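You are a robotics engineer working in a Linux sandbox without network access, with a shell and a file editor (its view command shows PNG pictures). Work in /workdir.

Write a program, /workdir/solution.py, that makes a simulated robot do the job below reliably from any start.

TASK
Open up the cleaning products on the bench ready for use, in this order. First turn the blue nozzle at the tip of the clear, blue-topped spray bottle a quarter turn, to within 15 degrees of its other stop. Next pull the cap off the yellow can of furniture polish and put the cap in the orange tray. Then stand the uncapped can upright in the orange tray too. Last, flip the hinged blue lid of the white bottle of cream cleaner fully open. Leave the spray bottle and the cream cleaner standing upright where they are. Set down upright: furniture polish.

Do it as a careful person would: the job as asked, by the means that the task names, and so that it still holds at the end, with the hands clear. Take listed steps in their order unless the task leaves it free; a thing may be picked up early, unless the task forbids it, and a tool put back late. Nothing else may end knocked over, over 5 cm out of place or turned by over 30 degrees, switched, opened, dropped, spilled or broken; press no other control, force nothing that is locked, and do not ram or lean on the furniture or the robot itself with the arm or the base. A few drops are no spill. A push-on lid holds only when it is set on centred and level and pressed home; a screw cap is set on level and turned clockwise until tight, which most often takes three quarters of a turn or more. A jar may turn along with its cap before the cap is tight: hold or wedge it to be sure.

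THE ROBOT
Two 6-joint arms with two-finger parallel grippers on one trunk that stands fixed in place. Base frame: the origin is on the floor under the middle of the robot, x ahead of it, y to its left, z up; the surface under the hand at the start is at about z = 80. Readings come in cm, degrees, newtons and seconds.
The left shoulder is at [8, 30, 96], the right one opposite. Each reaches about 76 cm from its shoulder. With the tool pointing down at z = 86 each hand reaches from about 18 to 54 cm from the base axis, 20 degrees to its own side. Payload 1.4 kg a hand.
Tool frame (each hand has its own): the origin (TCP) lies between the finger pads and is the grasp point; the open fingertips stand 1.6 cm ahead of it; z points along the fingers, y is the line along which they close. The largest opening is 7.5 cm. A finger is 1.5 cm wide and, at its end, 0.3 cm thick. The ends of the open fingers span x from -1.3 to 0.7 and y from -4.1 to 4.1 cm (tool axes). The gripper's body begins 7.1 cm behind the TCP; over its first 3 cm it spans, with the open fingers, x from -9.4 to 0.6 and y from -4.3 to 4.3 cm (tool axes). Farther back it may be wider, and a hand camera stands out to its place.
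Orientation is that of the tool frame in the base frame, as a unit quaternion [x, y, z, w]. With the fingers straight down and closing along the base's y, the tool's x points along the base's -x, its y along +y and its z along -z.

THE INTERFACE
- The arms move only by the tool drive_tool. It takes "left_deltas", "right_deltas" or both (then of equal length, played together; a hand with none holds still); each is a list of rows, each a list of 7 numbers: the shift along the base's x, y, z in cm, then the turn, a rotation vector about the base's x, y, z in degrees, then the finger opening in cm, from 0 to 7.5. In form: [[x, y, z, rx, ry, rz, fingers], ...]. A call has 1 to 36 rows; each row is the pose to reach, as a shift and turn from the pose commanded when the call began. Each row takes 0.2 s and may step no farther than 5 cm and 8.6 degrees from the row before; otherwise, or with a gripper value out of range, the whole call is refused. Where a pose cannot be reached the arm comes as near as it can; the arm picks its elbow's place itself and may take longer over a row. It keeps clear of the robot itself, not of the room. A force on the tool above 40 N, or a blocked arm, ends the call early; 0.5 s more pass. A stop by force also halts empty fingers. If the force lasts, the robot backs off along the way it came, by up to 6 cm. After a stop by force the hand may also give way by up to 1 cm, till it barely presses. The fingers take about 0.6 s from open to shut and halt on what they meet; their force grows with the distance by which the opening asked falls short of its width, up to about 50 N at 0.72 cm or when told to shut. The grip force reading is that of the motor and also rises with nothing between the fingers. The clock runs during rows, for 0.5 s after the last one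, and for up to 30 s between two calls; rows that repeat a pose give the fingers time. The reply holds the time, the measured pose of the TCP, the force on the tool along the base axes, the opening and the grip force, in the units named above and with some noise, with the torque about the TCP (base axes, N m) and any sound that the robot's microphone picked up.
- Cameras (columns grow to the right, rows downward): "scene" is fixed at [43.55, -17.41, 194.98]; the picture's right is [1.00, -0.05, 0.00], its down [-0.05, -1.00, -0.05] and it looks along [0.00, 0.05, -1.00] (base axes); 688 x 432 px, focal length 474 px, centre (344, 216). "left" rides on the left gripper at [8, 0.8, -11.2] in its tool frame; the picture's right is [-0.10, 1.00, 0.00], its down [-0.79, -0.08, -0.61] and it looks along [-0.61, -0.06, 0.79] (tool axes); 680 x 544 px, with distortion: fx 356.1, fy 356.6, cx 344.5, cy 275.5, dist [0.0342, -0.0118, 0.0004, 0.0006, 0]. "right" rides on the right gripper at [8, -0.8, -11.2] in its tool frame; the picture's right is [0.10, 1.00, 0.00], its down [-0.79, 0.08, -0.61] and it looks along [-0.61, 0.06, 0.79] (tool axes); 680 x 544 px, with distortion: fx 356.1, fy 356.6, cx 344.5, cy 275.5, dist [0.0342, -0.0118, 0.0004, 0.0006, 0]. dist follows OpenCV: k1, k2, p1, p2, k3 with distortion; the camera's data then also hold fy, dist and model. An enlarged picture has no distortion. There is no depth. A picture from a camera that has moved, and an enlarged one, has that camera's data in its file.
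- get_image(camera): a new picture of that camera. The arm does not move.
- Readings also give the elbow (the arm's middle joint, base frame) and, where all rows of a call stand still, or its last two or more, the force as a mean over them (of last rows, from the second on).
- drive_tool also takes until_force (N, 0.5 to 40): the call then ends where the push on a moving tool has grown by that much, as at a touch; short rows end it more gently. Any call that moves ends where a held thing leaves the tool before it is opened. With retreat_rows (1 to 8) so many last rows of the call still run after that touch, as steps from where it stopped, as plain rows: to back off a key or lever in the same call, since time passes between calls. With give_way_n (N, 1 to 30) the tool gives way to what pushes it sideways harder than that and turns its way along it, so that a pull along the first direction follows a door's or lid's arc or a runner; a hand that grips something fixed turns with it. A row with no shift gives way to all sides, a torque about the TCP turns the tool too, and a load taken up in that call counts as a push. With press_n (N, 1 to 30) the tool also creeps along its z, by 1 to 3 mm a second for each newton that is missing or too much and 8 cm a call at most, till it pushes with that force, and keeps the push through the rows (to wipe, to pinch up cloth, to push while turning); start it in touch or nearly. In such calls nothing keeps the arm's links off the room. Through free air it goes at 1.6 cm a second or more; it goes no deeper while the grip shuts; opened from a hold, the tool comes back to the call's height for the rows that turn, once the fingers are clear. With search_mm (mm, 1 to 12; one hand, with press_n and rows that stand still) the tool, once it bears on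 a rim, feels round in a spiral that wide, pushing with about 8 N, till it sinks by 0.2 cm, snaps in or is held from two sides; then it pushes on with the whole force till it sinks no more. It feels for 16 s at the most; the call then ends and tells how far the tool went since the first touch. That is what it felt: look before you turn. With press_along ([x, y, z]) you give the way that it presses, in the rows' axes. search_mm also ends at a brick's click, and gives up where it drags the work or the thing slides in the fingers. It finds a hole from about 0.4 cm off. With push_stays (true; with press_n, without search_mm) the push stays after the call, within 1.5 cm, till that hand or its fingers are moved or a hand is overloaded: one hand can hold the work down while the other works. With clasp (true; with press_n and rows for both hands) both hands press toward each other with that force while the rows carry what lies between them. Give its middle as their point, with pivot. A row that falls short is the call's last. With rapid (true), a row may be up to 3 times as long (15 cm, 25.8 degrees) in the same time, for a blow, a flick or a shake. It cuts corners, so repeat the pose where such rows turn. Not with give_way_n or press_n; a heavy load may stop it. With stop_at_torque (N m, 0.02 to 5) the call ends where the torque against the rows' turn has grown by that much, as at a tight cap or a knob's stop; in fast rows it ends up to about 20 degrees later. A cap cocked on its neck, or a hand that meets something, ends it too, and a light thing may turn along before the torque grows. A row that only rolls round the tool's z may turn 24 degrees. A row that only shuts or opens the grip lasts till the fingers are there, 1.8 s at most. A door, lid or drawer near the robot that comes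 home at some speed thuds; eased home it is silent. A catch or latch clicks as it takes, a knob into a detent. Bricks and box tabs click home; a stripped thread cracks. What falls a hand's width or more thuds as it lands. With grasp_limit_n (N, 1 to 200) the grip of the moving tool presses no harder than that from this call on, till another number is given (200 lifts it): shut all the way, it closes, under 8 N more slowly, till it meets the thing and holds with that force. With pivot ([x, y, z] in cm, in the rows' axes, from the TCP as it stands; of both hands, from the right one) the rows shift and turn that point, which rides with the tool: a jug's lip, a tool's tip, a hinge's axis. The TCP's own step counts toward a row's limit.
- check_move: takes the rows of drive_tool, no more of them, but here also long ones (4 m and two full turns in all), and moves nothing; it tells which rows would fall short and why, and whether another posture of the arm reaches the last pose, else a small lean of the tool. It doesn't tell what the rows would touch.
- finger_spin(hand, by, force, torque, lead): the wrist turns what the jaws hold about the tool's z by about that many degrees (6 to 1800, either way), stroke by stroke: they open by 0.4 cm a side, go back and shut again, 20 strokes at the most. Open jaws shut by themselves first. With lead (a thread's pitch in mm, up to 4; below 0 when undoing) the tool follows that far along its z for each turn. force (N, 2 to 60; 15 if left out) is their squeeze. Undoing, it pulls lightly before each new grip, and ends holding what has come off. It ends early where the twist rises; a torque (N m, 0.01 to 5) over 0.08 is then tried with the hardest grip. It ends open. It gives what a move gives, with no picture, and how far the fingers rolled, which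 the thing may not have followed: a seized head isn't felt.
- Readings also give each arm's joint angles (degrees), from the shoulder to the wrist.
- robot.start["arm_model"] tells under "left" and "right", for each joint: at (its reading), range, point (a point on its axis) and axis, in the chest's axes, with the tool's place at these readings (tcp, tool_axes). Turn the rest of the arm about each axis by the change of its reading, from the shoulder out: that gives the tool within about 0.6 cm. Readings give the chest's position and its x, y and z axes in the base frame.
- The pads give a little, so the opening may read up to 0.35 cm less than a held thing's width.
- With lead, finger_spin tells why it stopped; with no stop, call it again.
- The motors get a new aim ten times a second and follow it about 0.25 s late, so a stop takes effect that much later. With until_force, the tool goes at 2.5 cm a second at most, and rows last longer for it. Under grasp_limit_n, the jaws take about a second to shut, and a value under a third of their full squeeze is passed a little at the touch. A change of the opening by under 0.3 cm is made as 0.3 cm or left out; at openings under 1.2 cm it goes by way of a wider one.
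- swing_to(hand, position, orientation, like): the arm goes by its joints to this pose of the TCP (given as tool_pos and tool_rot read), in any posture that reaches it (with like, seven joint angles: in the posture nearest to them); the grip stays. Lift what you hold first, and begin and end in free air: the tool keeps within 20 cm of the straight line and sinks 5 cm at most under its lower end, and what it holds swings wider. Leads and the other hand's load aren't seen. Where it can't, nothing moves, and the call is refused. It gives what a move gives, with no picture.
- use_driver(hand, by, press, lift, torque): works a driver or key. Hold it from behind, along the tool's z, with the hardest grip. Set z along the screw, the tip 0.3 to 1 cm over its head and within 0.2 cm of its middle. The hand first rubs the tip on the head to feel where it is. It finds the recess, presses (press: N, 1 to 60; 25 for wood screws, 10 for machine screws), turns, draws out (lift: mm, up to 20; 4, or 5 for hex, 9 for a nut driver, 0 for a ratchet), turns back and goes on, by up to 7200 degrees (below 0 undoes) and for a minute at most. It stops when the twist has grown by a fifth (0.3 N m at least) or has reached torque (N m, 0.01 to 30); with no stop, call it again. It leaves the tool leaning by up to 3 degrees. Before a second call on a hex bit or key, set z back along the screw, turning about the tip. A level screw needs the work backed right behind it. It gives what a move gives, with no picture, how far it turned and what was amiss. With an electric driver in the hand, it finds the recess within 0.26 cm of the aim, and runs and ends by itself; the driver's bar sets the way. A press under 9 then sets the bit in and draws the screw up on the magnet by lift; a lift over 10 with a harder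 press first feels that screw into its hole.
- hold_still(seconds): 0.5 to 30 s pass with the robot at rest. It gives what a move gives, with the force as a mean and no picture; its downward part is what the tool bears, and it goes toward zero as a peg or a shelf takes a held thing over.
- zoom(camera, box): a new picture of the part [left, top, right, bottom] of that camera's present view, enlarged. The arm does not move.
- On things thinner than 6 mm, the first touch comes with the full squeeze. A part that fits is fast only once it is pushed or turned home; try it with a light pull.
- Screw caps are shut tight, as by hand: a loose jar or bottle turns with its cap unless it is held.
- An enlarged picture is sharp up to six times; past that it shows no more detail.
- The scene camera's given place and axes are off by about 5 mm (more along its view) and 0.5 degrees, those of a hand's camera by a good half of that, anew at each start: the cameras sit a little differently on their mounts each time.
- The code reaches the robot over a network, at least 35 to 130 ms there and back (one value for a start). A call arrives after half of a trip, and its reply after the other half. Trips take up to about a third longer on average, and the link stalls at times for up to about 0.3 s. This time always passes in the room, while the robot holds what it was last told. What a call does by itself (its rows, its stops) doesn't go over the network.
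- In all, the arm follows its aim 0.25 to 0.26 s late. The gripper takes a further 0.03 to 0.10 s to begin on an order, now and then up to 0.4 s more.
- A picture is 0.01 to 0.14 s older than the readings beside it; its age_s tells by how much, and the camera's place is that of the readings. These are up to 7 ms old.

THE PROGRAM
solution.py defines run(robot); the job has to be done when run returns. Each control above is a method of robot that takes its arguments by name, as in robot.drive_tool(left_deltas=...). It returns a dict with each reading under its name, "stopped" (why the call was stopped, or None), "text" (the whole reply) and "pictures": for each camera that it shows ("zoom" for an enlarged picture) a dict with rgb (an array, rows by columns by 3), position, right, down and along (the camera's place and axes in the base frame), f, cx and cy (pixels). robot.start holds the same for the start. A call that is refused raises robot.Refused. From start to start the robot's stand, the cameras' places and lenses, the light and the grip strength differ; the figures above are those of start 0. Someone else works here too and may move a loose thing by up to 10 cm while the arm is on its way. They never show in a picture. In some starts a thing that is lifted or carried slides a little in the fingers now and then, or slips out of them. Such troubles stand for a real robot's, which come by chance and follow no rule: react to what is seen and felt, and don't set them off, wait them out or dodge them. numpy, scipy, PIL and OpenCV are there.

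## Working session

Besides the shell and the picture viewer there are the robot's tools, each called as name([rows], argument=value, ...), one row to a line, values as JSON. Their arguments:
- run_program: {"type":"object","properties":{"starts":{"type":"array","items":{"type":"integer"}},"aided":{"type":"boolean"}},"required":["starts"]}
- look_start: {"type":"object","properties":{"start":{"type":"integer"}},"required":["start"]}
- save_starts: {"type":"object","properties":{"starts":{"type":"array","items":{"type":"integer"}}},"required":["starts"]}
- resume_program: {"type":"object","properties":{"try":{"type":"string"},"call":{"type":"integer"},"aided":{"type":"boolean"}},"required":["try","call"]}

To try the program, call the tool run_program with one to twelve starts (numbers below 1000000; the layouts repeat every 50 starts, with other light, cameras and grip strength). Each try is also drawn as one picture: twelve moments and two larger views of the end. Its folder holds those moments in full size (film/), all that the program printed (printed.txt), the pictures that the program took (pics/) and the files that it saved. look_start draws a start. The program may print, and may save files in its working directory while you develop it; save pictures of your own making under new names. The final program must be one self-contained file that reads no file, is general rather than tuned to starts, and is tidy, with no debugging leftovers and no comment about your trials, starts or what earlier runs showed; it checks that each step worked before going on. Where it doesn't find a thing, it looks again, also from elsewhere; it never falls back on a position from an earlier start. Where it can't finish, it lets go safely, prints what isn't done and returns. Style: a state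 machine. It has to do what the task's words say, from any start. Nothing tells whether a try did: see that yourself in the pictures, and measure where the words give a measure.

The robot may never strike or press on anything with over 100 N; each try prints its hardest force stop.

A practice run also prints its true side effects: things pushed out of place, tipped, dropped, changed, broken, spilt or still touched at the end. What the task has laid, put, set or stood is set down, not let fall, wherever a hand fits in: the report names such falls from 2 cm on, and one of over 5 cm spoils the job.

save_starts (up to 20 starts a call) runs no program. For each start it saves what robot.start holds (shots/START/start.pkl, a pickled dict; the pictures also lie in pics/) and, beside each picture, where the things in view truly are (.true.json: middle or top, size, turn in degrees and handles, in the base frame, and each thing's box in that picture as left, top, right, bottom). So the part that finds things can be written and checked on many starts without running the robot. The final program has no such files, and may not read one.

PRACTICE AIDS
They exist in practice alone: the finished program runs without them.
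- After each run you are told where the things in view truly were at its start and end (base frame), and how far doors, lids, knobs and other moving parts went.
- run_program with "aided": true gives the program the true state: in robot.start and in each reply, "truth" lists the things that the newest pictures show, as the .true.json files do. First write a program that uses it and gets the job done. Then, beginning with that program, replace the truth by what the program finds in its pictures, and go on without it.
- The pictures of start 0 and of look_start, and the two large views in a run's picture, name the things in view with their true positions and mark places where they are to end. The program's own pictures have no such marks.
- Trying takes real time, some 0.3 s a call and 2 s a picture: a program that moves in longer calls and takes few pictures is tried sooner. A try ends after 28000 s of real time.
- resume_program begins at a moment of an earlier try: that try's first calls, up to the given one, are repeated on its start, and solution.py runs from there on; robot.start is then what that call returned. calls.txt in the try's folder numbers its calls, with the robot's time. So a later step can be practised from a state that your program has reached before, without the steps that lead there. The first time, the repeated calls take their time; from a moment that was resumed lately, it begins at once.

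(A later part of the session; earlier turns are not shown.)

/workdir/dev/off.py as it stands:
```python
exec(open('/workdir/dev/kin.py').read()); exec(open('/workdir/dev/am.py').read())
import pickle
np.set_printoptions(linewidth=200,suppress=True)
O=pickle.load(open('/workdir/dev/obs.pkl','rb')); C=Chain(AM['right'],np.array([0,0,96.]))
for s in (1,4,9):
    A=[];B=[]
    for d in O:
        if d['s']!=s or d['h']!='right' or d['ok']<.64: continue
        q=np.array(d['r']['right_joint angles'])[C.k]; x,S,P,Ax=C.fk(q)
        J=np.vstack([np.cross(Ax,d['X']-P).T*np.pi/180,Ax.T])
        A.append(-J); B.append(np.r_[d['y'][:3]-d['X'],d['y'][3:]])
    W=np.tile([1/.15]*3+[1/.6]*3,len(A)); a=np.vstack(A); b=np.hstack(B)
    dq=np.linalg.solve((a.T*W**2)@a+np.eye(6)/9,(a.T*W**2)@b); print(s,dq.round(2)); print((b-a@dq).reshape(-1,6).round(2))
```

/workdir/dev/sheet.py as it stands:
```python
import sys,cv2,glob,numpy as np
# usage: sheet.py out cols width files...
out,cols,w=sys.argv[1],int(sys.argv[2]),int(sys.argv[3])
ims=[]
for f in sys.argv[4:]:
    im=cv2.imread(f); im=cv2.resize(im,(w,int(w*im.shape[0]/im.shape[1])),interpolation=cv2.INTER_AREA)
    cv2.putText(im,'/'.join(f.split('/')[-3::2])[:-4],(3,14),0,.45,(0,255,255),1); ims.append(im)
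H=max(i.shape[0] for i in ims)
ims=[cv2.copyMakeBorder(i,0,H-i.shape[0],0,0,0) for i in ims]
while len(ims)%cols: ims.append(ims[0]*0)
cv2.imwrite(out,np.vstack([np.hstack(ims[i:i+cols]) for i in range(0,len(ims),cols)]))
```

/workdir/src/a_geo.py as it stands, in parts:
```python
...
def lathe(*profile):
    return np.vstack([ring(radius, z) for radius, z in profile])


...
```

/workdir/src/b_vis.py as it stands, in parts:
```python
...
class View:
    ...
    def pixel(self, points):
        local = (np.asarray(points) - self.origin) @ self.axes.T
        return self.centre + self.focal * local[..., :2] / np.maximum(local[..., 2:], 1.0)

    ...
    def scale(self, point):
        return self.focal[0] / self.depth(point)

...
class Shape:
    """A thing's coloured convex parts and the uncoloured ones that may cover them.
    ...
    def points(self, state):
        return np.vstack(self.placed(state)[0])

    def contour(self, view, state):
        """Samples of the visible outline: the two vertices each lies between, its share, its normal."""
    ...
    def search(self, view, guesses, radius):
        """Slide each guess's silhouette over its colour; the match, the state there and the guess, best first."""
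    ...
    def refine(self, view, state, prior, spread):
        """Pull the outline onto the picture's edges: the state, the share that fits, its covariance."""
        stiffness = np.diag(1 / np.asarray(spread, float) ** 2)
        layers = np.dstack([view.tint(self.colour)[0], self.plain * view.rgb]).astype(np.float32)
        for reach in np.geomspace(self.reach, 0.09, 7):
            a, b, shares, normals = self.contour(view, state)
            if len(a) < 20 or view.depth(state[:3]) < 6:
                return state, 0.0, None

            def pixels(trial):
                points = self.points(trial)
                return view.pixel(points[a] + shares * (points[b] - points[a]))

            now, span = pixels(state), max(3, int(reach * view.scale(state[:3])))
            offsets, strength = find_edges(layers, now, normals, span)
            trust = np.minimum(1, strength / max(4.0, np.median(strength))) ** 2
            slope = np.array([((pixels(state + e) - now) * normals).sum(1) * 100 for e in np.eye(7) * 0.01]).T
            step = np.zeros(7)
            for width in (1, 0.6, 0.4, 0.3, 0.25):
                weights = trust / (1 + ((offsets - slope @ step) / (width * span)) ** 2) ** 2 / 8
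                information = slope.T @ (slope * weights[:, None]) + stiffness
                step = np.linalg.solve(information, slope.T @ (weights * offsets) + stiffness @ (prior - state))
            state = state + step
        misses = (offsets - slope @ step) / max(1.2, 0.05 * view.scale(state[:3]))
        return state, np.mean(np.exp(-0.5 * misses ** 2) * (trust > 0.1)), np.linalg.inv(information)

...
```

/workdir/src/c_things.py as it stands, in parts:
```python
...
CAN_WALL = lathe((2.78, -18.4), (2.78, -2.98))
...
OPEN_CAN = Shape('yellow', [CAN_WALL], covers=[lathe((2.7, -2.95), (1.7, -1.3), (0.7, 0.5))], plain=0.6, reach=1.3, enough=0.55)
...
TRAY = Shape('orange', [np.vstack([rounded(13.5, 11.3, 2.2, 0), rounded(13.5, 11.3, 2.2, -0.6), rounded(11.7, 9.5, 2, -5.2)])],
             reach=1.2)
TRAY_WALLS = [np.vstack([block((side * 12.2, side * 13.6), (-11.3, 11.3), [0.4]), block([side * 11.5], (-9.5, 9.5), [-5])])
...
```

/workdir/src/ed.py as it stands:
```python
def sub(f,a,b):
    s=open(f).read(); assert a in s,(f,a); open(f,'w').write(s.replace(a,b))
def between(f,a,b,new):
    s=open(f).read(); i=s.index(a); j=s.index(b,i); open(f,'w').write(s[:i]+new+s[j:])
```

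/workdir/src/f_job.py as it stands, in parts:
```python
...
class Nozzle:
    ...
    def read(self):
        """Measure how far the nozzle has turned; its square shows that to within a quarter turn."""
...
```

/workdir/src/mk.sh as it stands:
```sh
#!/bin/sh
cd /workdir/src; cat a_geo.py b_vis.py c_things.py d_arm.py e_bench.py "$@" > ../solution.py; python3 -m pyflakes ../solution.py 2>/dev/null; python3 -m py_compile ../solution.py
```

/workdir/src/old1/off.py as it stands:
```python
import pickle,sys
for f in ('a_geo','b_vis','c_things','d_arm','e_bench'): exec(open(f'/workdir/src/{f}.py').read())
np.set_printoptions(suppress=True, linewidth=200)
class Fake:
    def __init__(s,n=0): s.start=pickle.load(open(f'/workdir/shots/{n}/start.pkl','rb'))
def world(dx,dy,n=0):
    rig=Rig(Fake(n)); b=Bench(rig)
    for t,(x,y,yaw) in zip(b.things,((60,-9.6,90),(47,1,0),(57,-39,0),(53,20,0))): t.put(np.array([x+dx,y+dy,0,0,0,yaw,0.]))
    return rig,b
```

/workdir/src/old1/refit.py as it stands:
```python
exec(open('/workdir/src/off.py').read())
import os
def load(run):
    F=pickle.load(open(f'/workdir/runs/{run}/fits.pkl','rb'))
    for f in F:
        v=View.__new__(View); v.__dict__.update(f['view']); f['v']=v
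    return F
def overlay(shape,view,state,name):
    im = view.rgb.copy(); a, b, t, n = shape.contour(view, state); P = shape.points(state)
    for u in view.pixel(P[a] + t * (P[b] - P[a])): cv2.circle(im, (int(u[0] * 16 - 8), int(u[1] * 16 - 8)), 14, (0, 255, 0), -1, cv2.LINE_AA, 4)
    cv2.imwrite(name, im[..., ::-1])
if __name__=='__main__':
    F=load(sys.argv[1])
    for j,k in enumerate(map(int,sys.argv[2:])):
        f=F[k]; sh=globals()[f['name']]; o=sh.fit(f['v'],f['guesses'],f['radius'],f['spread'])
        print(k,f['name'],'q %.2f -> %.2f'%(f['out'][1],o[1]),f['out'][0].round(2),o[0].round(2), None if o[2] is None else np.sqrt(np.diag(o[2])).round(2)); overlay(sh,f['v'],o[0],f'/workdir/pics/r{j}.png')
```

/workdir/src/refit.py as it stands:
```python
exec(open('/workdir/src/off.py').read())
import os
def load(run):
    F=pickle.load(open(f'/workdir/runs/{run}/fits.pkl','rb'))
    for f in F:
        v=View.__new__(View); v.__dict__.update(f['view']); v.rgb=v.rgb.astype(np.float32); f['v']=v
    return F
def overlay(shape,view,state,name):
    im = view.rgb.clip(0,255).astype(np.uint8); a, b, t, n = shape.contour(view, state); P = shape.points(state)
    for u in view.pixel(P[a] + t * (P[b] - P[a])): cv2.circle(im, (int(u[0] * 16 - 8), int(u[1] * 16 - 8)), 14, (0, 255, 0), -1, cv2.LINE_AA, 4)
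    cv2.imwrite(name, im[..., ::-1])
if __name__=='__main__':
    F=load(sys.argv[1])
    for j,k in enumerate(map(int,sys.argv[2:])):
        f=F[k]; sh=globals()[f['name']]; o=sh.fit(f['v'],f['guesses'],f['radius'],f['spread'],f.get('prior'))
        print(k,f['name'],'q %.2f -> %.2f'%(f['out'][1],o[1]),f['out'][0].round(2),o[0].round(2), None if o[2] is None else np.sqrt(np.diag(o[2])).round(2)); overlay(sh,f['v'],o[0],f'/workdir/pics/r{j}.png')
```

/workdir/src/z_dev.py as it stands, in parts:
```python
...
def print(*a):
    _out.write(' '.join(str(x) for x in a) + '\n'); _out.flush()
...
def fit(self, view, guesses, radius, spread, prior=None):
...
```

View /workdir/pics/s.png

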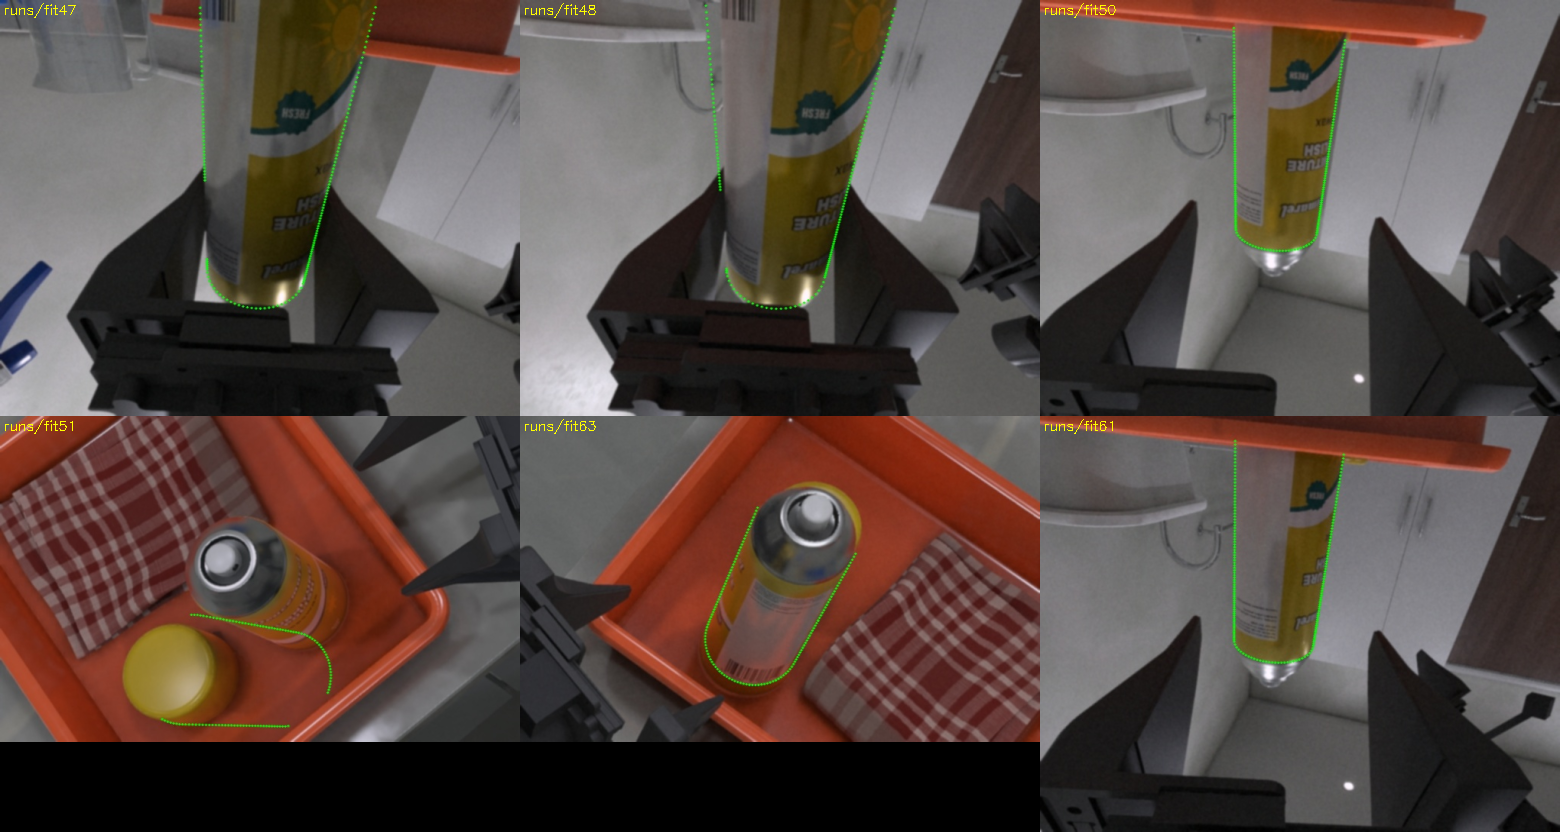

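```bash
cd /workdir/src; cat off.py; cat > t10.py <<'E'
exec(open('/workdir/src/refit.py').read().split("if __name__")[0])
import glob
W=CAN_WALL
BODY=np.vstack([W,lathe((2.45,-2.15),(1.65,-1.25))])
CUP=lathe((1.6,-1.25),(1.6,-1.0)); BTN=lathe((0.65,-1.0),(0.62,0.4))
V=dict(old=OPEN_CAN,
 A=Shape('yellow',[BODY],covers=[np.vstack([CUP,BTN])],plain=.6,reach=1.3),
 B=Shape('yellow',[BODY,CUP],covers=[BTN],seams=(1,),plain=.6,reach=1.3),
 C=Shape('yellow',[BODY,CUP],covers=[BTN],seams=(1,),plain=.6,reach=.7),
 D=Shape('yellow',[BODY,CUP,BTN],seams=(1,),plain=1,reach=.9))
k=0
for run in sorted(glob.glob('/workdir/runs/02[78]*')+glob.glob('/workdir/runs/033*')):
    run=run.split('/')[-1]
    F=load(run); seen=0
    for i,f in enumerate(F):
        if f['name']!='OPEN_CAN': continue
        cam=f['v'].camera
        if cam=='scene':
            if len(f['guesses'])>1 or seen: continue
            seen=1
        prior=f['prior'] if f['prior'] is not None else f['guesses'][0]
        out=[]
        for n,sh in V.items():
            o=sh.fit(f['v'],f['guesses'],f['radius'],f['spread'],prior)
            out.append('%s %.2f %4.1f %4.1f'%(n,o[1],np.linalg.norm(o[0][:3]-prior[:3]),np.linalg.norm(o[0][3:5])))
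            if n=='C' and cam=='scene': overlay(sh,f['v'],o[0],f'/workdir/pics/r{k}.png'); k+=1
        print(run[2:],i,cam[0],'tilt',f['truth'].get('furniture polish can',{}).get('tilt'),' | '.join(out))
E
python3 t10.py; cd ..; python3 dev/sheet.py pics/s.png 4 390 pics/r[0-7].png
```

```text
import pickle,sys
for f in ('a_geo','b_vis','c_things','d_arm','e_bench','f_job'): exec(open(f'/workdir/src/{f}.py').read())
np.set_printoptions(suppress=True, linewidth=200)
class Fake:
    def __init__(s,n=0): s.start=pickle.load(open(f'/workdir/shots/{n}/start.pkl','rb'))
def world(dx,dy,n=0):
    rig=Rig(Fake(n)); b=Bench(rig)
    for t,(x,y,yaw) in zip(b.things,((60,-9.6,90),(47,1,0),(57,-39,0),(53,20,0))): t.put(np.array([x+dx,y+dy,0,0,0,yaw,0.]))
    return rig,b
7_start1 67 r tilt 0 old 0.64  0.4  1.3 | A 0.62  0.3  1.3 | B 0.62  0.4  1.4 | C 0.62  0.3  1.4 | D 0.63  0.4  1.5
7_start1 69 r tilt 1 old 0.64  0.6  1.4 | A 0.63  0.8  1.5 | B 0.61  0.8  1.6 | C 0.62  0.8  1.5 | D 0.62  0.8  1.4
7_start1 70 r tilt 0 old 0.53  0.3  2.1 | A 0.55  0.6  8.2 | B 0.55  0.6  8.2 | C 0.48  0.5  1.3 | D 0.54  0.6  8.2
7_start1 71 r tilt 0 old 0.72  0.5  0.9 | A 0.64  0.7  0.4 | B 0.65  0.5  0.8 | C 0.62  0.5  0.6 | D 0.59  0.7  1.0
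7_start2 65 r tilt 0 old 0.73  0.2  0.2 | A 0.70  0.2  0.2 | B 0.67  0.5  0.3 | C 0.66  0.5  0.3 | D 0.68  0.5  0.3
7_start2 67 r tilt 1 old 0.63  0.1  1.0 | A 0.57  0.7  4.0 | B 0.52  0.4  4.3 | C 0.53  0.5  2.5 | D 0.55  0.5  2.7
7_start2 68 r tilt 3 old 0.73  0.3  2.0 | A 0.72  0.2  1.9 | B 0.70  0.2  1.9 | C 0.69  0.3  2.0 | D 0.68  0.3  1.9
7_start2 69 r tilt 0 old 0.64  0.5  0.5 | A 0.56  0.7  0.5 | B 0.61  0.4  0.7 | C 0.60  0.5  0.4 | D 0.60  0.5  0.4
7_start27 72 r tilt 0 old 0.80  0.1  0.2 | A 0.56  0.6  7.3 | B 0.75  0.3  0.2 | C 0.76  0.3  0.2 | D 0.74  0.4  0.2
7_start27 74 r tilt 0 old 0.49  0.5  7.6 | A 0.59  0.3  2.5 | B 0.65  0.2  1.0 | C 0.65  0.3  1.1 | D 0.64  0.3  1.0
7_start27 75 r tilt 1 old 0.72  0.1  0.5 | A 0.68  0.2  0.7 | B 0.65  0.2  0.7 | C 0.66  0.2  0.6 | D 0.66  0.3  0.6
7_start27 76 r tilt 0 old 0.59  0.3  0.7 | A 0.51  0.7  1.0 | B 0.54  0.6  1.1 | C 0.58  0.4  0.7 | D 0.55  0.4  1.3
7_start3 66 r tilt 0 old 0.73  0.6  0.7 | A 0.72  0.6  0.6 | B 0.71  0.6  0.6 | C 0.71  0.6  0.6 | D 0.75  0.6  1.1
7_start3 67 r tilt 0 old 0.92  0.3  0.6 | A 0.82  0.7  0.8 | B 0.86  0.4  0.6 | C 0.85  0.3  0.6 | D 0.83  0.4  0.5
7_start3 68 r tilt 0 old 0.83  0.1  0.3 | A 0.77  0.5  0.5 | B 0.74  0.4  0.5 | C 0.75  0.4  0.5 | D 0.82  0.1  0.3
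7_start3 69 r tilt 0 old 0.66  0.1  0.3 | A 0.67  0.2  0.5 | B 0.65  0.1  0.4 | C 0.65  0.1  0.4 | D 0.66  0.1  0.4
7_start3 71 r tilt 1 old 0.63  0.0  0.0 | A 0.65  0.2  0.1 | B 0.66  0.2  0.2 | C 0.67  0.2  0.2 | D 0.67  0.2  0.2
7_start3 72 r tilt 1 old 0.61  0.1  0.2 | A 0.64  0.2  0.1 | B 0.64  0.1  0.1 | C 0.64  0.1  0.1 | D 0.65  0.1  0.1
7_start3 73 r tilt 0 old 0.76  0.4  0.7 | A 0.71  0.4  0.4 | B 0.69  0.4  0.6 | C 0.69  0.4  0.6 | D 0.70  0.3  0.1
7_start4 63 r tilt 0 old 0.61  0.3  1.3 | A 0.74  0.3  0.3 | B 0.58  0.3  1.4 | C 0.70  0.6  0.4 | D 0.69  0.6  0.4
7_start4 65 r tilt 1 old 0.66  0.9 11.0 | A 0.65  0.9 11.1 | B 0.65  0.9 11.1 | C 0.64  1.0  1.4 | D 0.64  0.8 11.1
7_start4 66 r tilt 11 old 0.32  0.1  0.6 | A 0.35  0.1  1.0 | B 0.35  0.1  1.0 | C 0.32  0.1  0.3 | D 0.45  0.2  1.2
7_start4 67 r tilt 0 old 0.51  1.0 12.1 | A 0.54  2.0  9.4 | B 0.57  2.1  8.4 | C 0.60  1.4  2.8 | D 0.65  1.9  1.8
7_start9 108 r tilt 0 old 0.88  0.4  0.2 | A 0.82  0.4  0.2 | B 0.82  0.4  0.2 | C 0.84  0.4  0.2 | D 0.81  0.4  0.3
7_start9 109 r tilt 0 old 0.83  0.6  0.7 | A 0.75  0.9  0.8 | B 0.73  0.8  0.8 | C 0.75  0.6  0.7 | D 0.75  0.6  0.6
7_start9 110 r tilt 0 old 0.73  0.5  0.2 | A 0.66  0.4  0.2 | B 0.66  0.4  0.2 | C 0.66  0.4  0.2 | D 0.70  0.4  0.2
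7_start9 111 r tilt 0 old 0.67  0.2  1.2 | A 0.66  0.2  1.2 | B 0.67  0.2  1.1 | C 0.67  0.2  1.1 | D 0.68  0.2  1.2
7_start9 113 r tilt 1 old 0.72  0.0  0.2 | A 0.72  0.4  0.1 | B 0.72  0.4  0.1 | C 0.83  0.4  2.2 | D 0.76  0.3  0.2
7_start9 114 r tilt 1 old 0.73  0.2  1.8 | A 0.76  0.4  1.9 | B 0.76  0.4  1.9 | C 0.76  0.4  1.9 | D 0.76  0.4  1.9
7_start9 115 r tilt 0 old 0.79  0.3  0.3 | A 0.72  0.7  0.6 | B 0.74  0.6  0.7 | C 0.79  0.3  0.5 | D 0.78  0.3  0.5
8_start109 74 r tilt 0 old 0.57  0.6  2.0 | A 0.57  0.8  9.3 | B 0.54  0.6  7.3 | C 0.58  0.7  9.9 | D 0.57  0.7  9.7
8_start109 79 r tilt 2 old 0.56  0.4  1.3 | A 0.57  0.5  7.7 | B 0.57  0.5  7.6 | C 0.57  0.5  7.9 | D 0.57  0.5  7.7
8_start109 85 r tilt 3 old 0.51  0.3  2.8 | A 0.52  0.6  8.8 | B 0.54  0.6  8.4 | C 0.56  0.5  9.8 | D 0.53  0.9  5.2
8_start109 90 r tilt 7 old 0.50  0.6  7.6 | A 0.56  0.4  5.5 | B 0.50  0.7 10.9 | C 0.47  0.6  5.6 | D 0.63  0.5  6.9
8_start109 95 r tilt 11 old 0.56  0.5  8.6 | A 0.52  0.6  8.0 | B 0.51  0.6  8.1 | C 0.54  0.8 21.7 | D 0.66  0.5 10.3
8_start109 100 r tilt 13 old 0.54  0.7  7.9 | A 0.53  0.2 10.7 | B 0.47  0.4 10.7 | C 0.47  0.4 10.7 | D 0.64  0.5 11.9
8_start109 105 r tilt 14 old 0.58  0.3 13.0 | A 0.54  0.2 12.5 | B 0.50  0.4 12.5 | C 0.51  0.7 18.5 | D 0.64  0.5 13.6
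8_start109 110 r tilt 2 old 0.74  0.3  0.5 | A 0.69  1.3  0.5 | B 0.47  0.6  3.5 | C 0.65  0.3  0.5 | D 0.69  0.4  0.7
8_start109 111 r tilt 2 old 0.65  0.1  0.9 | A 0.64  0.2  0.9 | B 0.58  0.5  0.9 | C 0.61  0.5  1.1 | D 0.60  0.6  1.3
8_start109 113 s tilt 1 old 0.77  0.9  0.8 | A 0.71  0.8  3.4 | B 0.60  1.0  2.2 | C 0.59  0.9  2.3 | D 0.60  0.7  2.4
8_start109 134 l tilt 1 old 0.56  8.5 20.6 | A 0.43  9.1 20.5 | B 0.43  9.1 20.8 | C 0.53  2.7 22.1 | D 0.52  2.7 21.9
8_start250 54 r tilt 0 old 0.73  0.2  0.1 | A 0.59  0.2  4.5 | B 0.78  0.2  0.1 | C 0.77  0.2  0.1 | D 0.78  0.2  0.1
8_start250 55 r tilt 0 old 0.60  0.3  2.7 | A 0.62  0.4  2.6 | B 0.64  0.8  7.6 | C 0.72  0.3  0.4 | D 0.72  0.3  0.4
8_start250 56 r tilt 2 old 0.72  0.1  1.6 | A 0.75  0.3  2.0 | B 0.75  0.3  2.0 | C 0.75  0.2  1.9 | D 0.75  0.2  1.9
8_start250 57 r tilt 0 old 0.49  1.1  8.0 | A 0.49  1.1 11.9 | B 0.48  1.0 11.2 | C 0.68  0.5  0.2 | D 0.50  1.1  8.7
8_start250 58 s tilt 0 old 0.49  1.4 12.3 | A 0.90  1.5  6.3 | B 0.67  1.5  5.9 | C 0.51  3.6  4.2 | D 0.84  1.7  0.6
8_start250 74 l tilt 0 old 0.69 10.0  1.3 | A 0.64  9.8  0.7 | B 0.60  9.7  1.3 | C 0.75  1.7  2.5 | D 0.74  1.7  2.6
8_start27 50 r tilt 0 old 0.79  0.2  0.3 | A 0.78  0.3  0.4 | B 0.74  0.5  0.4 | C 0.74  0.4  0.4 | D 0.62  0.5  1.8
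8_start27 51 r tilt 1 old 0.53  0.3  5.8 | A 0.62  0.8  4.6 | B 0.58  0.4  1.6 | C 0.58  0.3  1.4 | D 0.60  0.3  1.1
8_start27 52 r tilt 1 old 0.74  0.1  0.8 | A 0.72  0.1  0.8 | B 0.66  0.2  0.8 | C 0.66  0.2  0.8 | D 0.67  0.3  0.8
8_start27 53 r tilt 0 old 0.63  0.4  0.3 | A 0.60  0.4  0.9 | B 0.57  0.5  2.0 | C 0.61  0.3  0.3 | D 0.58  0.4  1.0
8_start27 54 s tilt 0 old 0.81  0.5  1.4 | A 0.75  0.7  3.2 | B 0.69  0.6  2.5 | C 0.69  0.5  2.5 | D 0.69  0.6  2.5
8_start4 55 r tilt 0 old 0.65  0.5  1.7 | A 0.63  0.2  1.4 | B 0.72  0.4  0.5 | C 0.61  0.2  1.5 | D 0.74  0.3  0.5
8_start4 56 r tilt 1 old 0.68  1.0 12.1 | A 0.68  1.0 12.1 | B 0.63  0.8  5.6 | C 0.74  0.8  1.4 | D 0.69  0.8  1.4
8_start4 57 r tilt 13 old 0.83  0.0  0.9 | A 0.85  0.1  1.1 | B 0.85  0.1  1.1 | C 0.85  0.1  0.5 | D 0.80  0.1  0.9
8_start4 58 r tilt 0 old 0.68  1.2 11.9 | A 0.69  1.9  9.7 | B 0.71  1.9  9.8 | C 0.71  2.0  9.7 | D 0.73  2.1  8.4
8_start4 59 s tilt 0 old 0.40  1.7 17.4 | A 0.36  0.3 11.4 | B 0.45  0.3 11.3 | C 0.46  0.5 11.2 | D 0.44  0.4 11.2
8_start4 73 r tilt 0 old 0.84  3.7  0.8 | A 0.81  3.5  0.9 | B 0.75  3.7  0.8 | C 0.75  3.7  0.8 | D 0.76  3.7  0.8
8_start4 74 r tilt 0 old 0.78  2.3  1.5 | A 0.73  2.3  1.7 | B 0.70  2.3  1.7 | C 0.70  2.3  1.7 | D 0.71  2.3  1.7
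8_start4 91 l tilt 0 old 0.61  2.7  0.8 | A 0.63  4.4  1.0 | B 0.56  4.2  1.0 | C 0.56  4.2  1.0 | D 0.54  4.1  1.5
3_start103 47 r tilt 0 old 0.76  0.2  0.3 | A 0.73  0.2  0.3 | B 0.68  0.7  0.3 | C 0.67  0.7  0.3 | D 0.67  0.7  0.3
3_start103 48 r tilt 0 old 0.61  0.3  3.8 | A 0.67  0.3  0.3 | B 0.62  0.7 12.5 | C 0.63  0.6  0.1 | D 0.63  0.5  1.7
3_start103 49 r tilt 3 old 0.65  0.3  3.7 | A 0.64  0.3  4.2 | B 0.62  0.7 10.5 | C 0.64  0.2  1.9 | D 0.65  0.2  1.1
3_start103 50 r tilt 0 old 0.73  0.5  1.1 | A 0.65  0.6  0.3 | B 0.69  0.4  0.5 | C 0.69  0.5  0.8 | D 0.69  1.0  1.7
3_start103 51 s tilt 0 old 0.61  0.7  6.3 | A 0.41  1.9 10.2 | B 0.51  0.8  6.4 | C 0.71  1.2  0.7 | D 0.59  0.9  5.9
3_start109 54 r tilt 0 old 0.71  0.1  0.5 | A 0.72  0.3  0.5 | B 0.68  0.7  0.4 | C 0.68  0.7  0.4 | D 0.68  0.7  0.4
3_start109 59 r tilt 1 old 0.71  0.1  0.2 | A 0.71  0.1  0.1 | B 0.65  0.6  0.3 | C 0.65  0.6  0.4 | D 0.66  0.6  0.3
3_start109 60 r tilt 1 old 0.68  0.1  0.4 | A 0.67  0.2  0.5 | B 0.62  0.4  5.9 | C 0.64  0.4  5.8 | D 0.64  0.4  5.9
3_start109 61 r tilt 0 old 0.63  0.6  0.7 | A 0.52  0.7  0.2 | B 0.61  0.6  0.2 | C 0.60  0.6  0.2 | D 0.63  0.5  1.5
3_start109 63 s tilt 0 old 0.81  0.1  0.4 | A 0.66  0.2  1.1 | B 0.67  0.4  1.5 | C 0.63  0.1  0.5 | D 0.66  0.4  1.5
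```

View /workdir/pics/s.png

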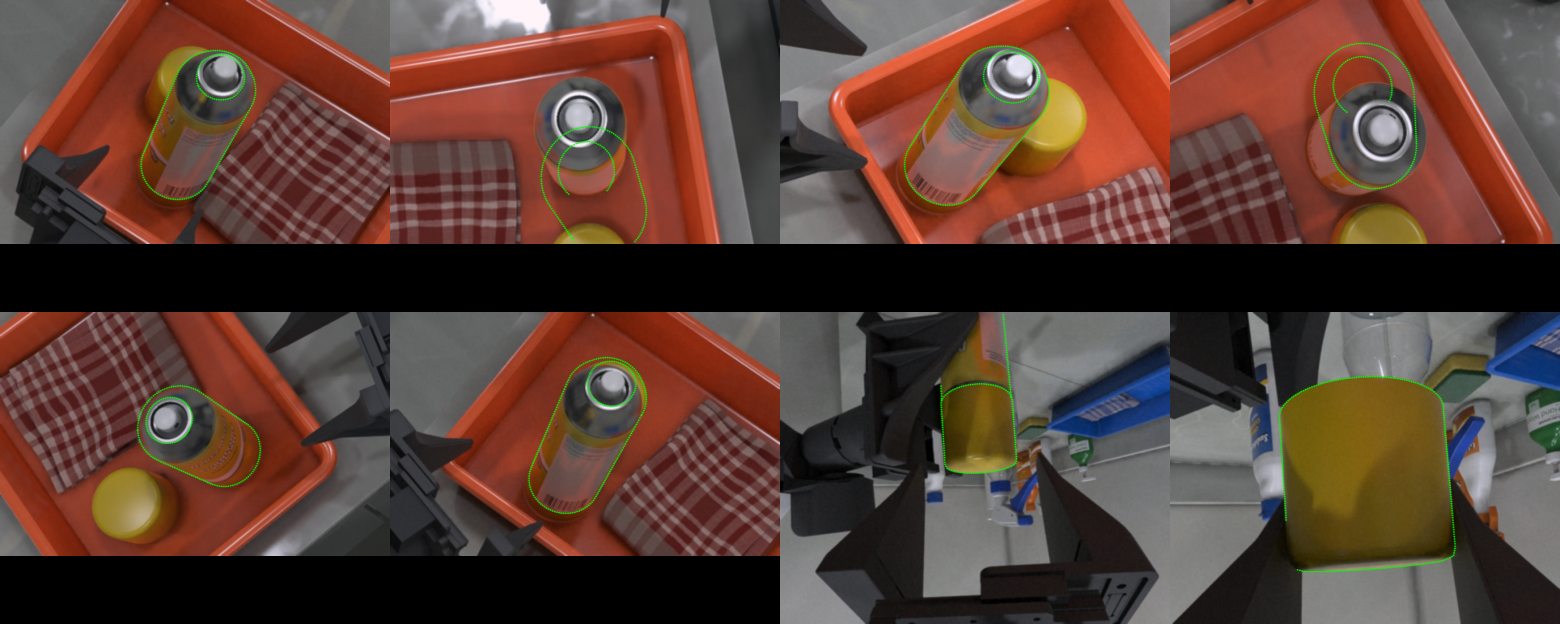

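```bash
cd /workdir/src; cat > e2.py <<'E'
from ed import *
sub('b_vis.py', "(width * span)) ** 2) ** 2 / 8\n", "(width * span)) ** 2) ** 2 / (GR(span))\n")
E
cp b_vis.py b_vis.bak; python3 e2.py; cat > t10.py <<'E'
exec(open('/workdir/src/refit.py').read().split("if __name__")[0])
import glob
from multiprocessing import Pool
W=CAN_WALL
DOME=lathe((2.76,-2.95),(2.45,-2.15),(1.65,-1.25))
CUP=lathe((1.6,-1.25),(1.6,-1.0)); BTN=lathe((0.65,-1.0),(0.62,0.4))
def S(reach,plain=.6,seams=(0,2)): return Shape('yellow',[W,DOME,CUP],covers=[BTN],seams=seams,plain=plain,reach=reach)
G0=lambda s:8; G1=lambda s:s*s; G2=lambda s:s**3/3
V=[('old',OPEN_CAN,G0,8),('oldG1',OPEN_CAN,G1,1.5),('oldG2',OPEN_CAN,G2,1.5),('D.7G0',S(.7),G0,1.5),('D.7G1',S(.7),G1,1.5),('D.7G2',S(.7),G2,1.5),('D.5G2',S(.5),G2,1.5),('D.7G2p1',S(.7,1),G2,1.5)]
def job(run):
    global GR
    F=load(run); rows=[]
    for i,f in enumerate(F):
        if f['name']!='OPEN_CAN' or f['prior'] is None or f['v'].camera!='right': continue
        t=f['truth'].get('furniture polish can',{}).get('tilt')
        if t>3: continue
        prior=f['prior'].copy()
        if np.linalg.norm(prior[3:5])>3.5: continue
        r=[]
        for n,sh,GR,tw in V:
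            o=sh.fit(f['v'],[prior],2.5,[1,1,1,tw,tw,2.5,.01],prior)
            r.append((o[1],np.linalg.norm(o[0][:3]-prior[:3]),np.linalg.norm(o[0][3:5])))
        rows.append(r)
    return rows
runs=[r.split('/')[-1] for r in sorted(glob.glob('/workdir/runs/02[78]*')+glob.glob('/workdir/runs/033*'))]
R=np.array(sum(Pool(4).map(job,runs),[]))
print(R.shape)
for k,v in enumerate(V): print(v[0],'q low',np.sort(R[:,k,0])[:5].round(2),'med %.2f'%np.median(R[:,k,0]),'d',np.sort(R[:,k,1])[-4:].round(1),'med %.2f'%np.median(R[:,k,1]),'lean',np.sort(R[:,k,2])[-7:].round(1))
E
nproc; time OMP_NUM_THREADS=1 python3 t10.py
```

```text
2
(54, 8, 3)
old q low [0.43 0.43 0.46 0.46 0.48] med 0.64 d [1.1 1.1 1.2 2.4] med 0.42 lean [ 7.5  7.5  7.7  8.1  8.2 12.  12.1]
oldG1 q low [0.46 0.47 0.53 0.54 0.59] med 0.70 d [0.7 1.2 1.7 2.5] med 0.17 lean [0.8 0.8 0.9 1.  1.4 1.6 1.9]
oldG2 q low [0.53 0.53 0.59 0.61 0.61] med 0.70 d [0.7 0.7 1.7 1.7] med 0.17 lean [0.8 0.9 0.9 1.  1.4 1.5 2.2]
D.7G0 q low [0.46 0.47 0.49 0.51 0.52] med 0.63 d [0.7 1.7 1.8 1.9] med 0.22 lean [1.  1.  1.1 1.2 1.3 1.6 2.2]
D.7G1 q low [0.46 0.5  0.52 0.56 0.56] med 0.64 d [0.7 0.9 1.7 1.8] med 0.22 lean [0.8 0.9 1.  1.  1.2 1.6 2. ]
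D.7G2 q low [0.45 0.46 0.5  0.52 0.56] med 0.64 d [0.7 0.9 1.4 1.7] med 0.21 lean [0.8 0.8 0.8 1.  1.2 1.6 2.1]
D.5G2 q low [0.43 0.45 0.5  0.52 0.57] med 0.64 d [0.6 0.6 0.8 0.9] med 0.20 lean [0.8 0.8 0.8 0.9 1.2 1.6 2.2]
D.7G2p1 q low [0.46 0.49 0.55 0.56 0.56] med 0.65 d [0.7 0.9 1.6 1.9] med 0.19 lean [0.9 1.  1.  1.  1.2 1.6 2. ]
real	0m44.516s
user	1m14.323s
sys	0m9.943s
```

```bash
cd /workdir/src; cat > t11.py <<'E'
exec(open('/workdir/src/refit.py').read().split("if __name__")[0])
import glob
from multiprocessing import Pool
G0=lambda s:8; G1=lambda s:s*s
def job(run):
    global GR
    F=load(run); rows=[]
    for i,f in enumerate(F):
        if f['name']=='OPEN_CAN' or f['out'][1]<.5: continue
        r=[]
        for GR in (G0,G1):
            r.append(globals()[f['name']].fit(f['v'],f['guesses'],f['radius'],f['spread'],f['prior']))
        d=r[1][0]-r[0][0]
        rows.append((run,i,f['name'],f['v'].camera,f['prior'] is None,r[0][1],r[1][1],d))
    return rows
runs=[r.split('/')[-1] for r in sorted(glob.glob('/workdir/runs/028*')+glob.glob('/workdir/runs/033*'))]
R=sum(Pool(2).map(job,runs),[])
for key in sorted({(r[2],r[3]=='scene') for r in R}):
    X=[r for r in R if (r[2],r[3]=='scene')==key]; print(key,len(X),'q',np.mean([r[5] for r in X]).round(3),np.mean([r[6] for r in X]).round(3))
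for r in R:
    if abs(r[5]-r[6])>.05 or np.abs(r[7][:3]).max()>.5 or np.abs(r[7][3:5]).max()>2: print(*r[:5],'%.2f %.2f'%r[5:7],r[7].round(1))
E
time OMP_NUM_THREADS=1 python3 t11.py
```

```text
('CAP', False) 24 q 0.91 0.908
('CAP', True) 23 q 0.757 0.767
('CAPPED_CAN', False) 44 q 0.805 0.806
('CAPPED_CAN', True) 13 q 0.645 0.762
('FLIP_TOP', False) 25 q 0.854 0.855
('FLIP_TOP', True) 43 q 0.902 0.9
('SPRAY', False) 94 q 0.933 0.933
('SPRAY', True) 106 q 0.894 0.894
('TRAY', True) 56 q 0.858 0.85
028_start109 2 CAPPED_CAN scene True 0.63 0.77 [ 0.1 -0.2  0.5 -0.1  0.  -0.   0. ]
028_start109 45 CAPPED_CAN scene True 0.64 0.76 [ 0.1 -0.2  0.4 -0.1  0.  -0.   0. ]
028_start250 2 CAPPED_CAN scene True 0.67 0.73 [ 0.   0.2  0.7  0.2 -0.1 -0.   0. ]
028_start250 33 CAPPED_CAN scene True 0.66 0.72 [ 0.   0.2  0.7  0.2 -0.1 -0.   0. ]
028_start250 48 CAP left False 0.88 0.86 [ 0.  -0.   0.  -5.3 -1.1 -0.1  0. ]
028_start27 2 CAPPED_CAN scene True 0.52 0.77 [ 0.7 -0.9  2.5 -0.4 -0.3 -0.   0. ]
028_start27 6 CAPPED_CAN left True 0.69 0.74 [-0.3  0.1  0.1  1.   2.   0.   0. ]
028_start27 26 CAPPED_CAN scene True 0.49 0.78 [ 0.7 -0.9  2.3 -0.4 -0.2 -0.   0. ]
028_start27 29 CAPPED_CAN scene True 0.51 0.78 [ 0.7 -0.9  2.4 -0.4 -0.2 -0.   0. ]
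028_start4 5 TRAY scene True 0.96 0.49 [-2.5 -2.  -1.2 -0.   0.  90.4  0. ]
028_start4 49 CAP left False 0.78 0.81 [-0.   0.  -0.1 -3.8  0.5  0.1  0. ]
028_start4 54 CAP scene True 0.75 0.99 [-0.2  0.1 -0.4  1.4  5.7 -0.   0. ]
033_start103 41 CAP left False 0.89 0.89 [ 0.   0.   0.  -4.8 -0.9 -0.1  0. ]
033_start109 2 CAPPED_CAN scene True 0.63 0.77 [ 0.1 -0.2  0.5 -0.1  0.  -0.   0. ]
033_start109 25 CAPPED_CAN scene True 0.65 0.77 [ 0.1 -0.2  0.5 -0.1  0.  -0.   0. ]
033_start109 46 CAP left False 0.73 0.70 [ 0.2  0.2 -0.   0.1  4.9  0.   0. ]
real	1m45.479s
user	3m11.705s
sys	0m3.900s
```

```bash
cd /workdir/src; cat > t12.py <<'E'
exec(open('/workdir/src/refit.py').read().split("if __name__")[0])
f=load('028_start4')[5]; print(f['spread'], f['truth']['plastic tray'], f['v'].scale(f['guesses'][0][:3]))
for m,s,g in TRAY.search(f['v'],f['guesses'],f['radius'])[:12]:
    o=[]
    for GR in (lambda s:8, lambda s:s*s):
        r=TRAY.refine(f['v'],s,g,f['spread']); o.append('%.2f %s'%(r[1],r[0][[0,1,2,5]].round(1)))
    print('%.2f'%m,s[[0,1,2,5]].round(1),*o)
GR=lambda s:8
overlay(TRAY,f['v'],f['out'][0],'/workdir/pics/r0.png')
E
python3 t12.py
```

```text
[ 6.    6.    1.5   0.31  0.31 12.    0.01] {'name': 'plastic tray', 'centre': [53.0, 25.0, 82.6], 'size': [27.0, 22.6, 5.3], 'yaw': 0.0, 'tilt': 0, 'foot_top_z': [80.0, 85.3]} 10.64616192624335
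0.51 [ 49.7  26.   85.3 -15. ] 0.11 [ 50.5  25.5  85.  -18.5] 0.43 [49.1 27.7 85.6 -0.8]
0.51 [51.4 25.7 85.1 90. ] 0.49 [51.3 25.7 84.7 89.9] 0.49 [51.3 25.7 84.7 89.9]
0.49 [50.3 27.6 84.6  0. ] 0.43 [50.3 27.7 85.7 -0.8] 0.44 [50.3 27.7 85.6 -0.8]
0.49 [ 49.5  27.1  85.  -75. ] 0.16 [ 49.5  27.1  84.9 -75.1] 0.15 [ 49.5  27.1  85.  -75.2]
0.48 [ 49.   25.5  85.6 -30. ] 0.11 [ 49.4  25.4  85.1 -25.4] 0.11 [ 49.   25.5  85.2 -28.8]
0.47 [49.2 26.  85.4 75. ] 0.16 [49.4 25.2 84.9 78.8] 0.15 [49.3 25.3 85.1 77.9]
0.43 [ 47.7  26.5  85.6 -45. ] 0.16 [ 47.5  26.3  84.9 -45.9] 0.17 [ 47.7  26.3  85.2 -45.3]
0.43 [ 48.   26.8  85.4 -60. ] 0.14 [ 48.3  27.   85.6 -62.4] 0.15 [ 48.3  27.   85.5 -62.4]
0.41 [49.3 26.  85.4 60. ] 0.13 [49.4 26.3 85.7 65.1] 0.13 [49.3 26.4 85.5 63.1]
0.41 [52.2 25.6 85.  15. ] 0.96 [53.7 27.7 85.9 -0.6] 0.23 [52.7 25.9 84.8  8.2]
0.38 [49.4 26.4 85.3 45. ] 0.13 [50.2 26.9 85.4 45. ] 0.14 [50.2 26.9 85.5 44.7]
0.37 [51.7 25.2 85.3 30. ] 0.15 [51.6 25.5 85.  27.3] 0.14 [51.6 25.5 85.2 28.2]
```

View /workdir/pics/r0.png

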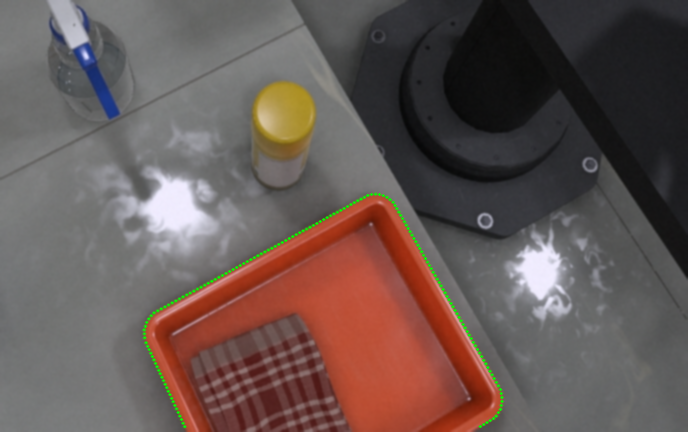

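```bash
cd /workdir/src; sed -i 's|/ (GR(span))|/ span ** 2|' b_vis.py; cat > t12.py <<'E'
exec(open('/workdir/src/refit.py').read().split("if __name__")[0])
import glob
from multiprocessing import Pool
def job(run):
    out=[]
    for i,f in enumerate(load(run)):
        if f['name']=='TRAY' and len(f['guesses'])>1:
            row=[]
            for TRAY.reach in (1.2,2.5,4,6):
                fits=[TRAY.refine(f['v'],s,g,f['spread'])[1] for m,s,g in TRAY.search(f['v'],f['guesses'],f['radius'])]
                row.append('%.2f(%d)'%(max(fits),sum(q>max(fits)-.05 for q in fits)))
            out.append(f'{run} {i} '+' '.join(row)); break
    return out
runs=[r.split('/')[-2] for r in sorted(glob.glob('/workdir/runs/02[78]*/fits.pkl')+glob.glob('/workdir/runs/033*/fits.pkl'))]
print('\n'.join(sum(Pool(2).map(job,runs),[])))
E
OMP_NUM_THREADS=1 python3 t12.py
```

```text
027_start1 4 0.97(4) 0.97(5) 0.97(5) 0.97(7)
027_start2 4 0.99(3) 0.99(4) 0.99(5) 0.99(7)
027_start27 4 0.90(2) 0.90(5) 0.90(5) 0.90(7)
027_start3 4 0.92(3) 0.92(5) 0.92(5) 0.92(6)
027_start4 4 0.96(1) 0.96(3) 0.96(5) 0.96(5)
027_start9 5 0.94(3) 0.94(5) 0.94(6) 0.94(7)
028_start109 4 0.92(2) 0.92(2) 0.92(5) 0.92(5)
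028_start250 4 0.98(1) 0.98(3) 0.98(3) 0.98(5)
028_start27 4 0.90(2) 0.90(3) 0.90(4) 0.90(5)
028_start4 4 0.49(2) 0.96(1) 0.96(3) 0.96(3)
033_start103 4 0.99(3) 0.99(3) 0.99(5) 0.99(5)
033_start109 4 0.92(2) 0.92(2) 0.92(5) 0.92(5)
```

```bash
cd /workdir/src; sed -i 's|reach=1.2)|reach=4.5)|' c_things.py; cat > t13.py <<'E'
exec(open('/workdir/src/refit.py').read().split("if __name__")[0])
import glob
DOME=lathe((2.76,-2.95),(2.45,-2.15),(1.65,-1.25))
CUP=lathe((1.6,-1.25),(1.6,-1.0)); BTN=lathe((0.65,-1.0),(0.62,0.4))
S=Shape('yellow',[CAN_WALL,DOME,CUP,BTN],seams=(0,2),plain=.6,reach=.5)
for k,(run,i) in enumerate([('033_start103',50),('033_start109',61),('027_start9',115),('033_start109',63),('033_start103',51),('028_start27',54)]):
    f=load(run)[i]; v=f['v']; p=f['prior'] if f['prior'] is not None else f['guesses'][0]
    if v.camera=='scene': o=S.fit(v,[p],2,[1,1,1,1,1,1,.01],p)
    else: o=OPEN_CAN.fit(v,[p],2,[1,1,1,1,1,1,.01],p)
    c=v.pixel(o[0][:3]-[0,0,2]); s=v.scale(o[0][:3]); h=4.5*s; z=500/(2*h)
    M=np.array([[z,0,250-z*c[0]+z/2-.5],[0,z,250-z*c[1]+z/2-.5]]); im=cv2.warpAffine(v.rgb.clip(0,255).astype(np.uint8),M,(500,500),flags=cv2.INTER_CUBIC)
    a,b,t,n=S.contour(v,o[0]); P=S.points(o[0])
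    for u in (v.pixel(P[a]+t*(P[b]-P[a]))-c)*z+249.5: cv2.circle(im,(int(u[0]*16),int(u[1]*16)),20,(0,255,0),-1,cv2.LINE_AA,4)
    cv2.imwrite(f'/workdir/pics/r{k}.png',im[...,::-1]); print(o[1],o[0].round(2))
E
python3 t13.py; cd ..; python3 dev/sheet.py pics/s.png 3 500 pics/r[0-5].png
```

```text
0.7037824995993861 [52.15 21.38 99.88  0.23 -0.17  0.    0.  ]
0.6088237659543715 [ 42.74  25.87 100.12   0.83  -0.04   0.     0.  ]
0.7780359038519274 [ 42.27  25.52 100.18   0.67  -0.28   0.     0.  ]
0.597440543265108 [ 42.79  26.11 100.     0.34   0.14   0.     0.  ]
0.6350296156835041 [52.29 21.52 99.14 -0.11  0.58 -0.01  0.  ]
0.720632593182298 [52.21 25.1  99.28  2.02  0.97 -0.01  0.  ]
```

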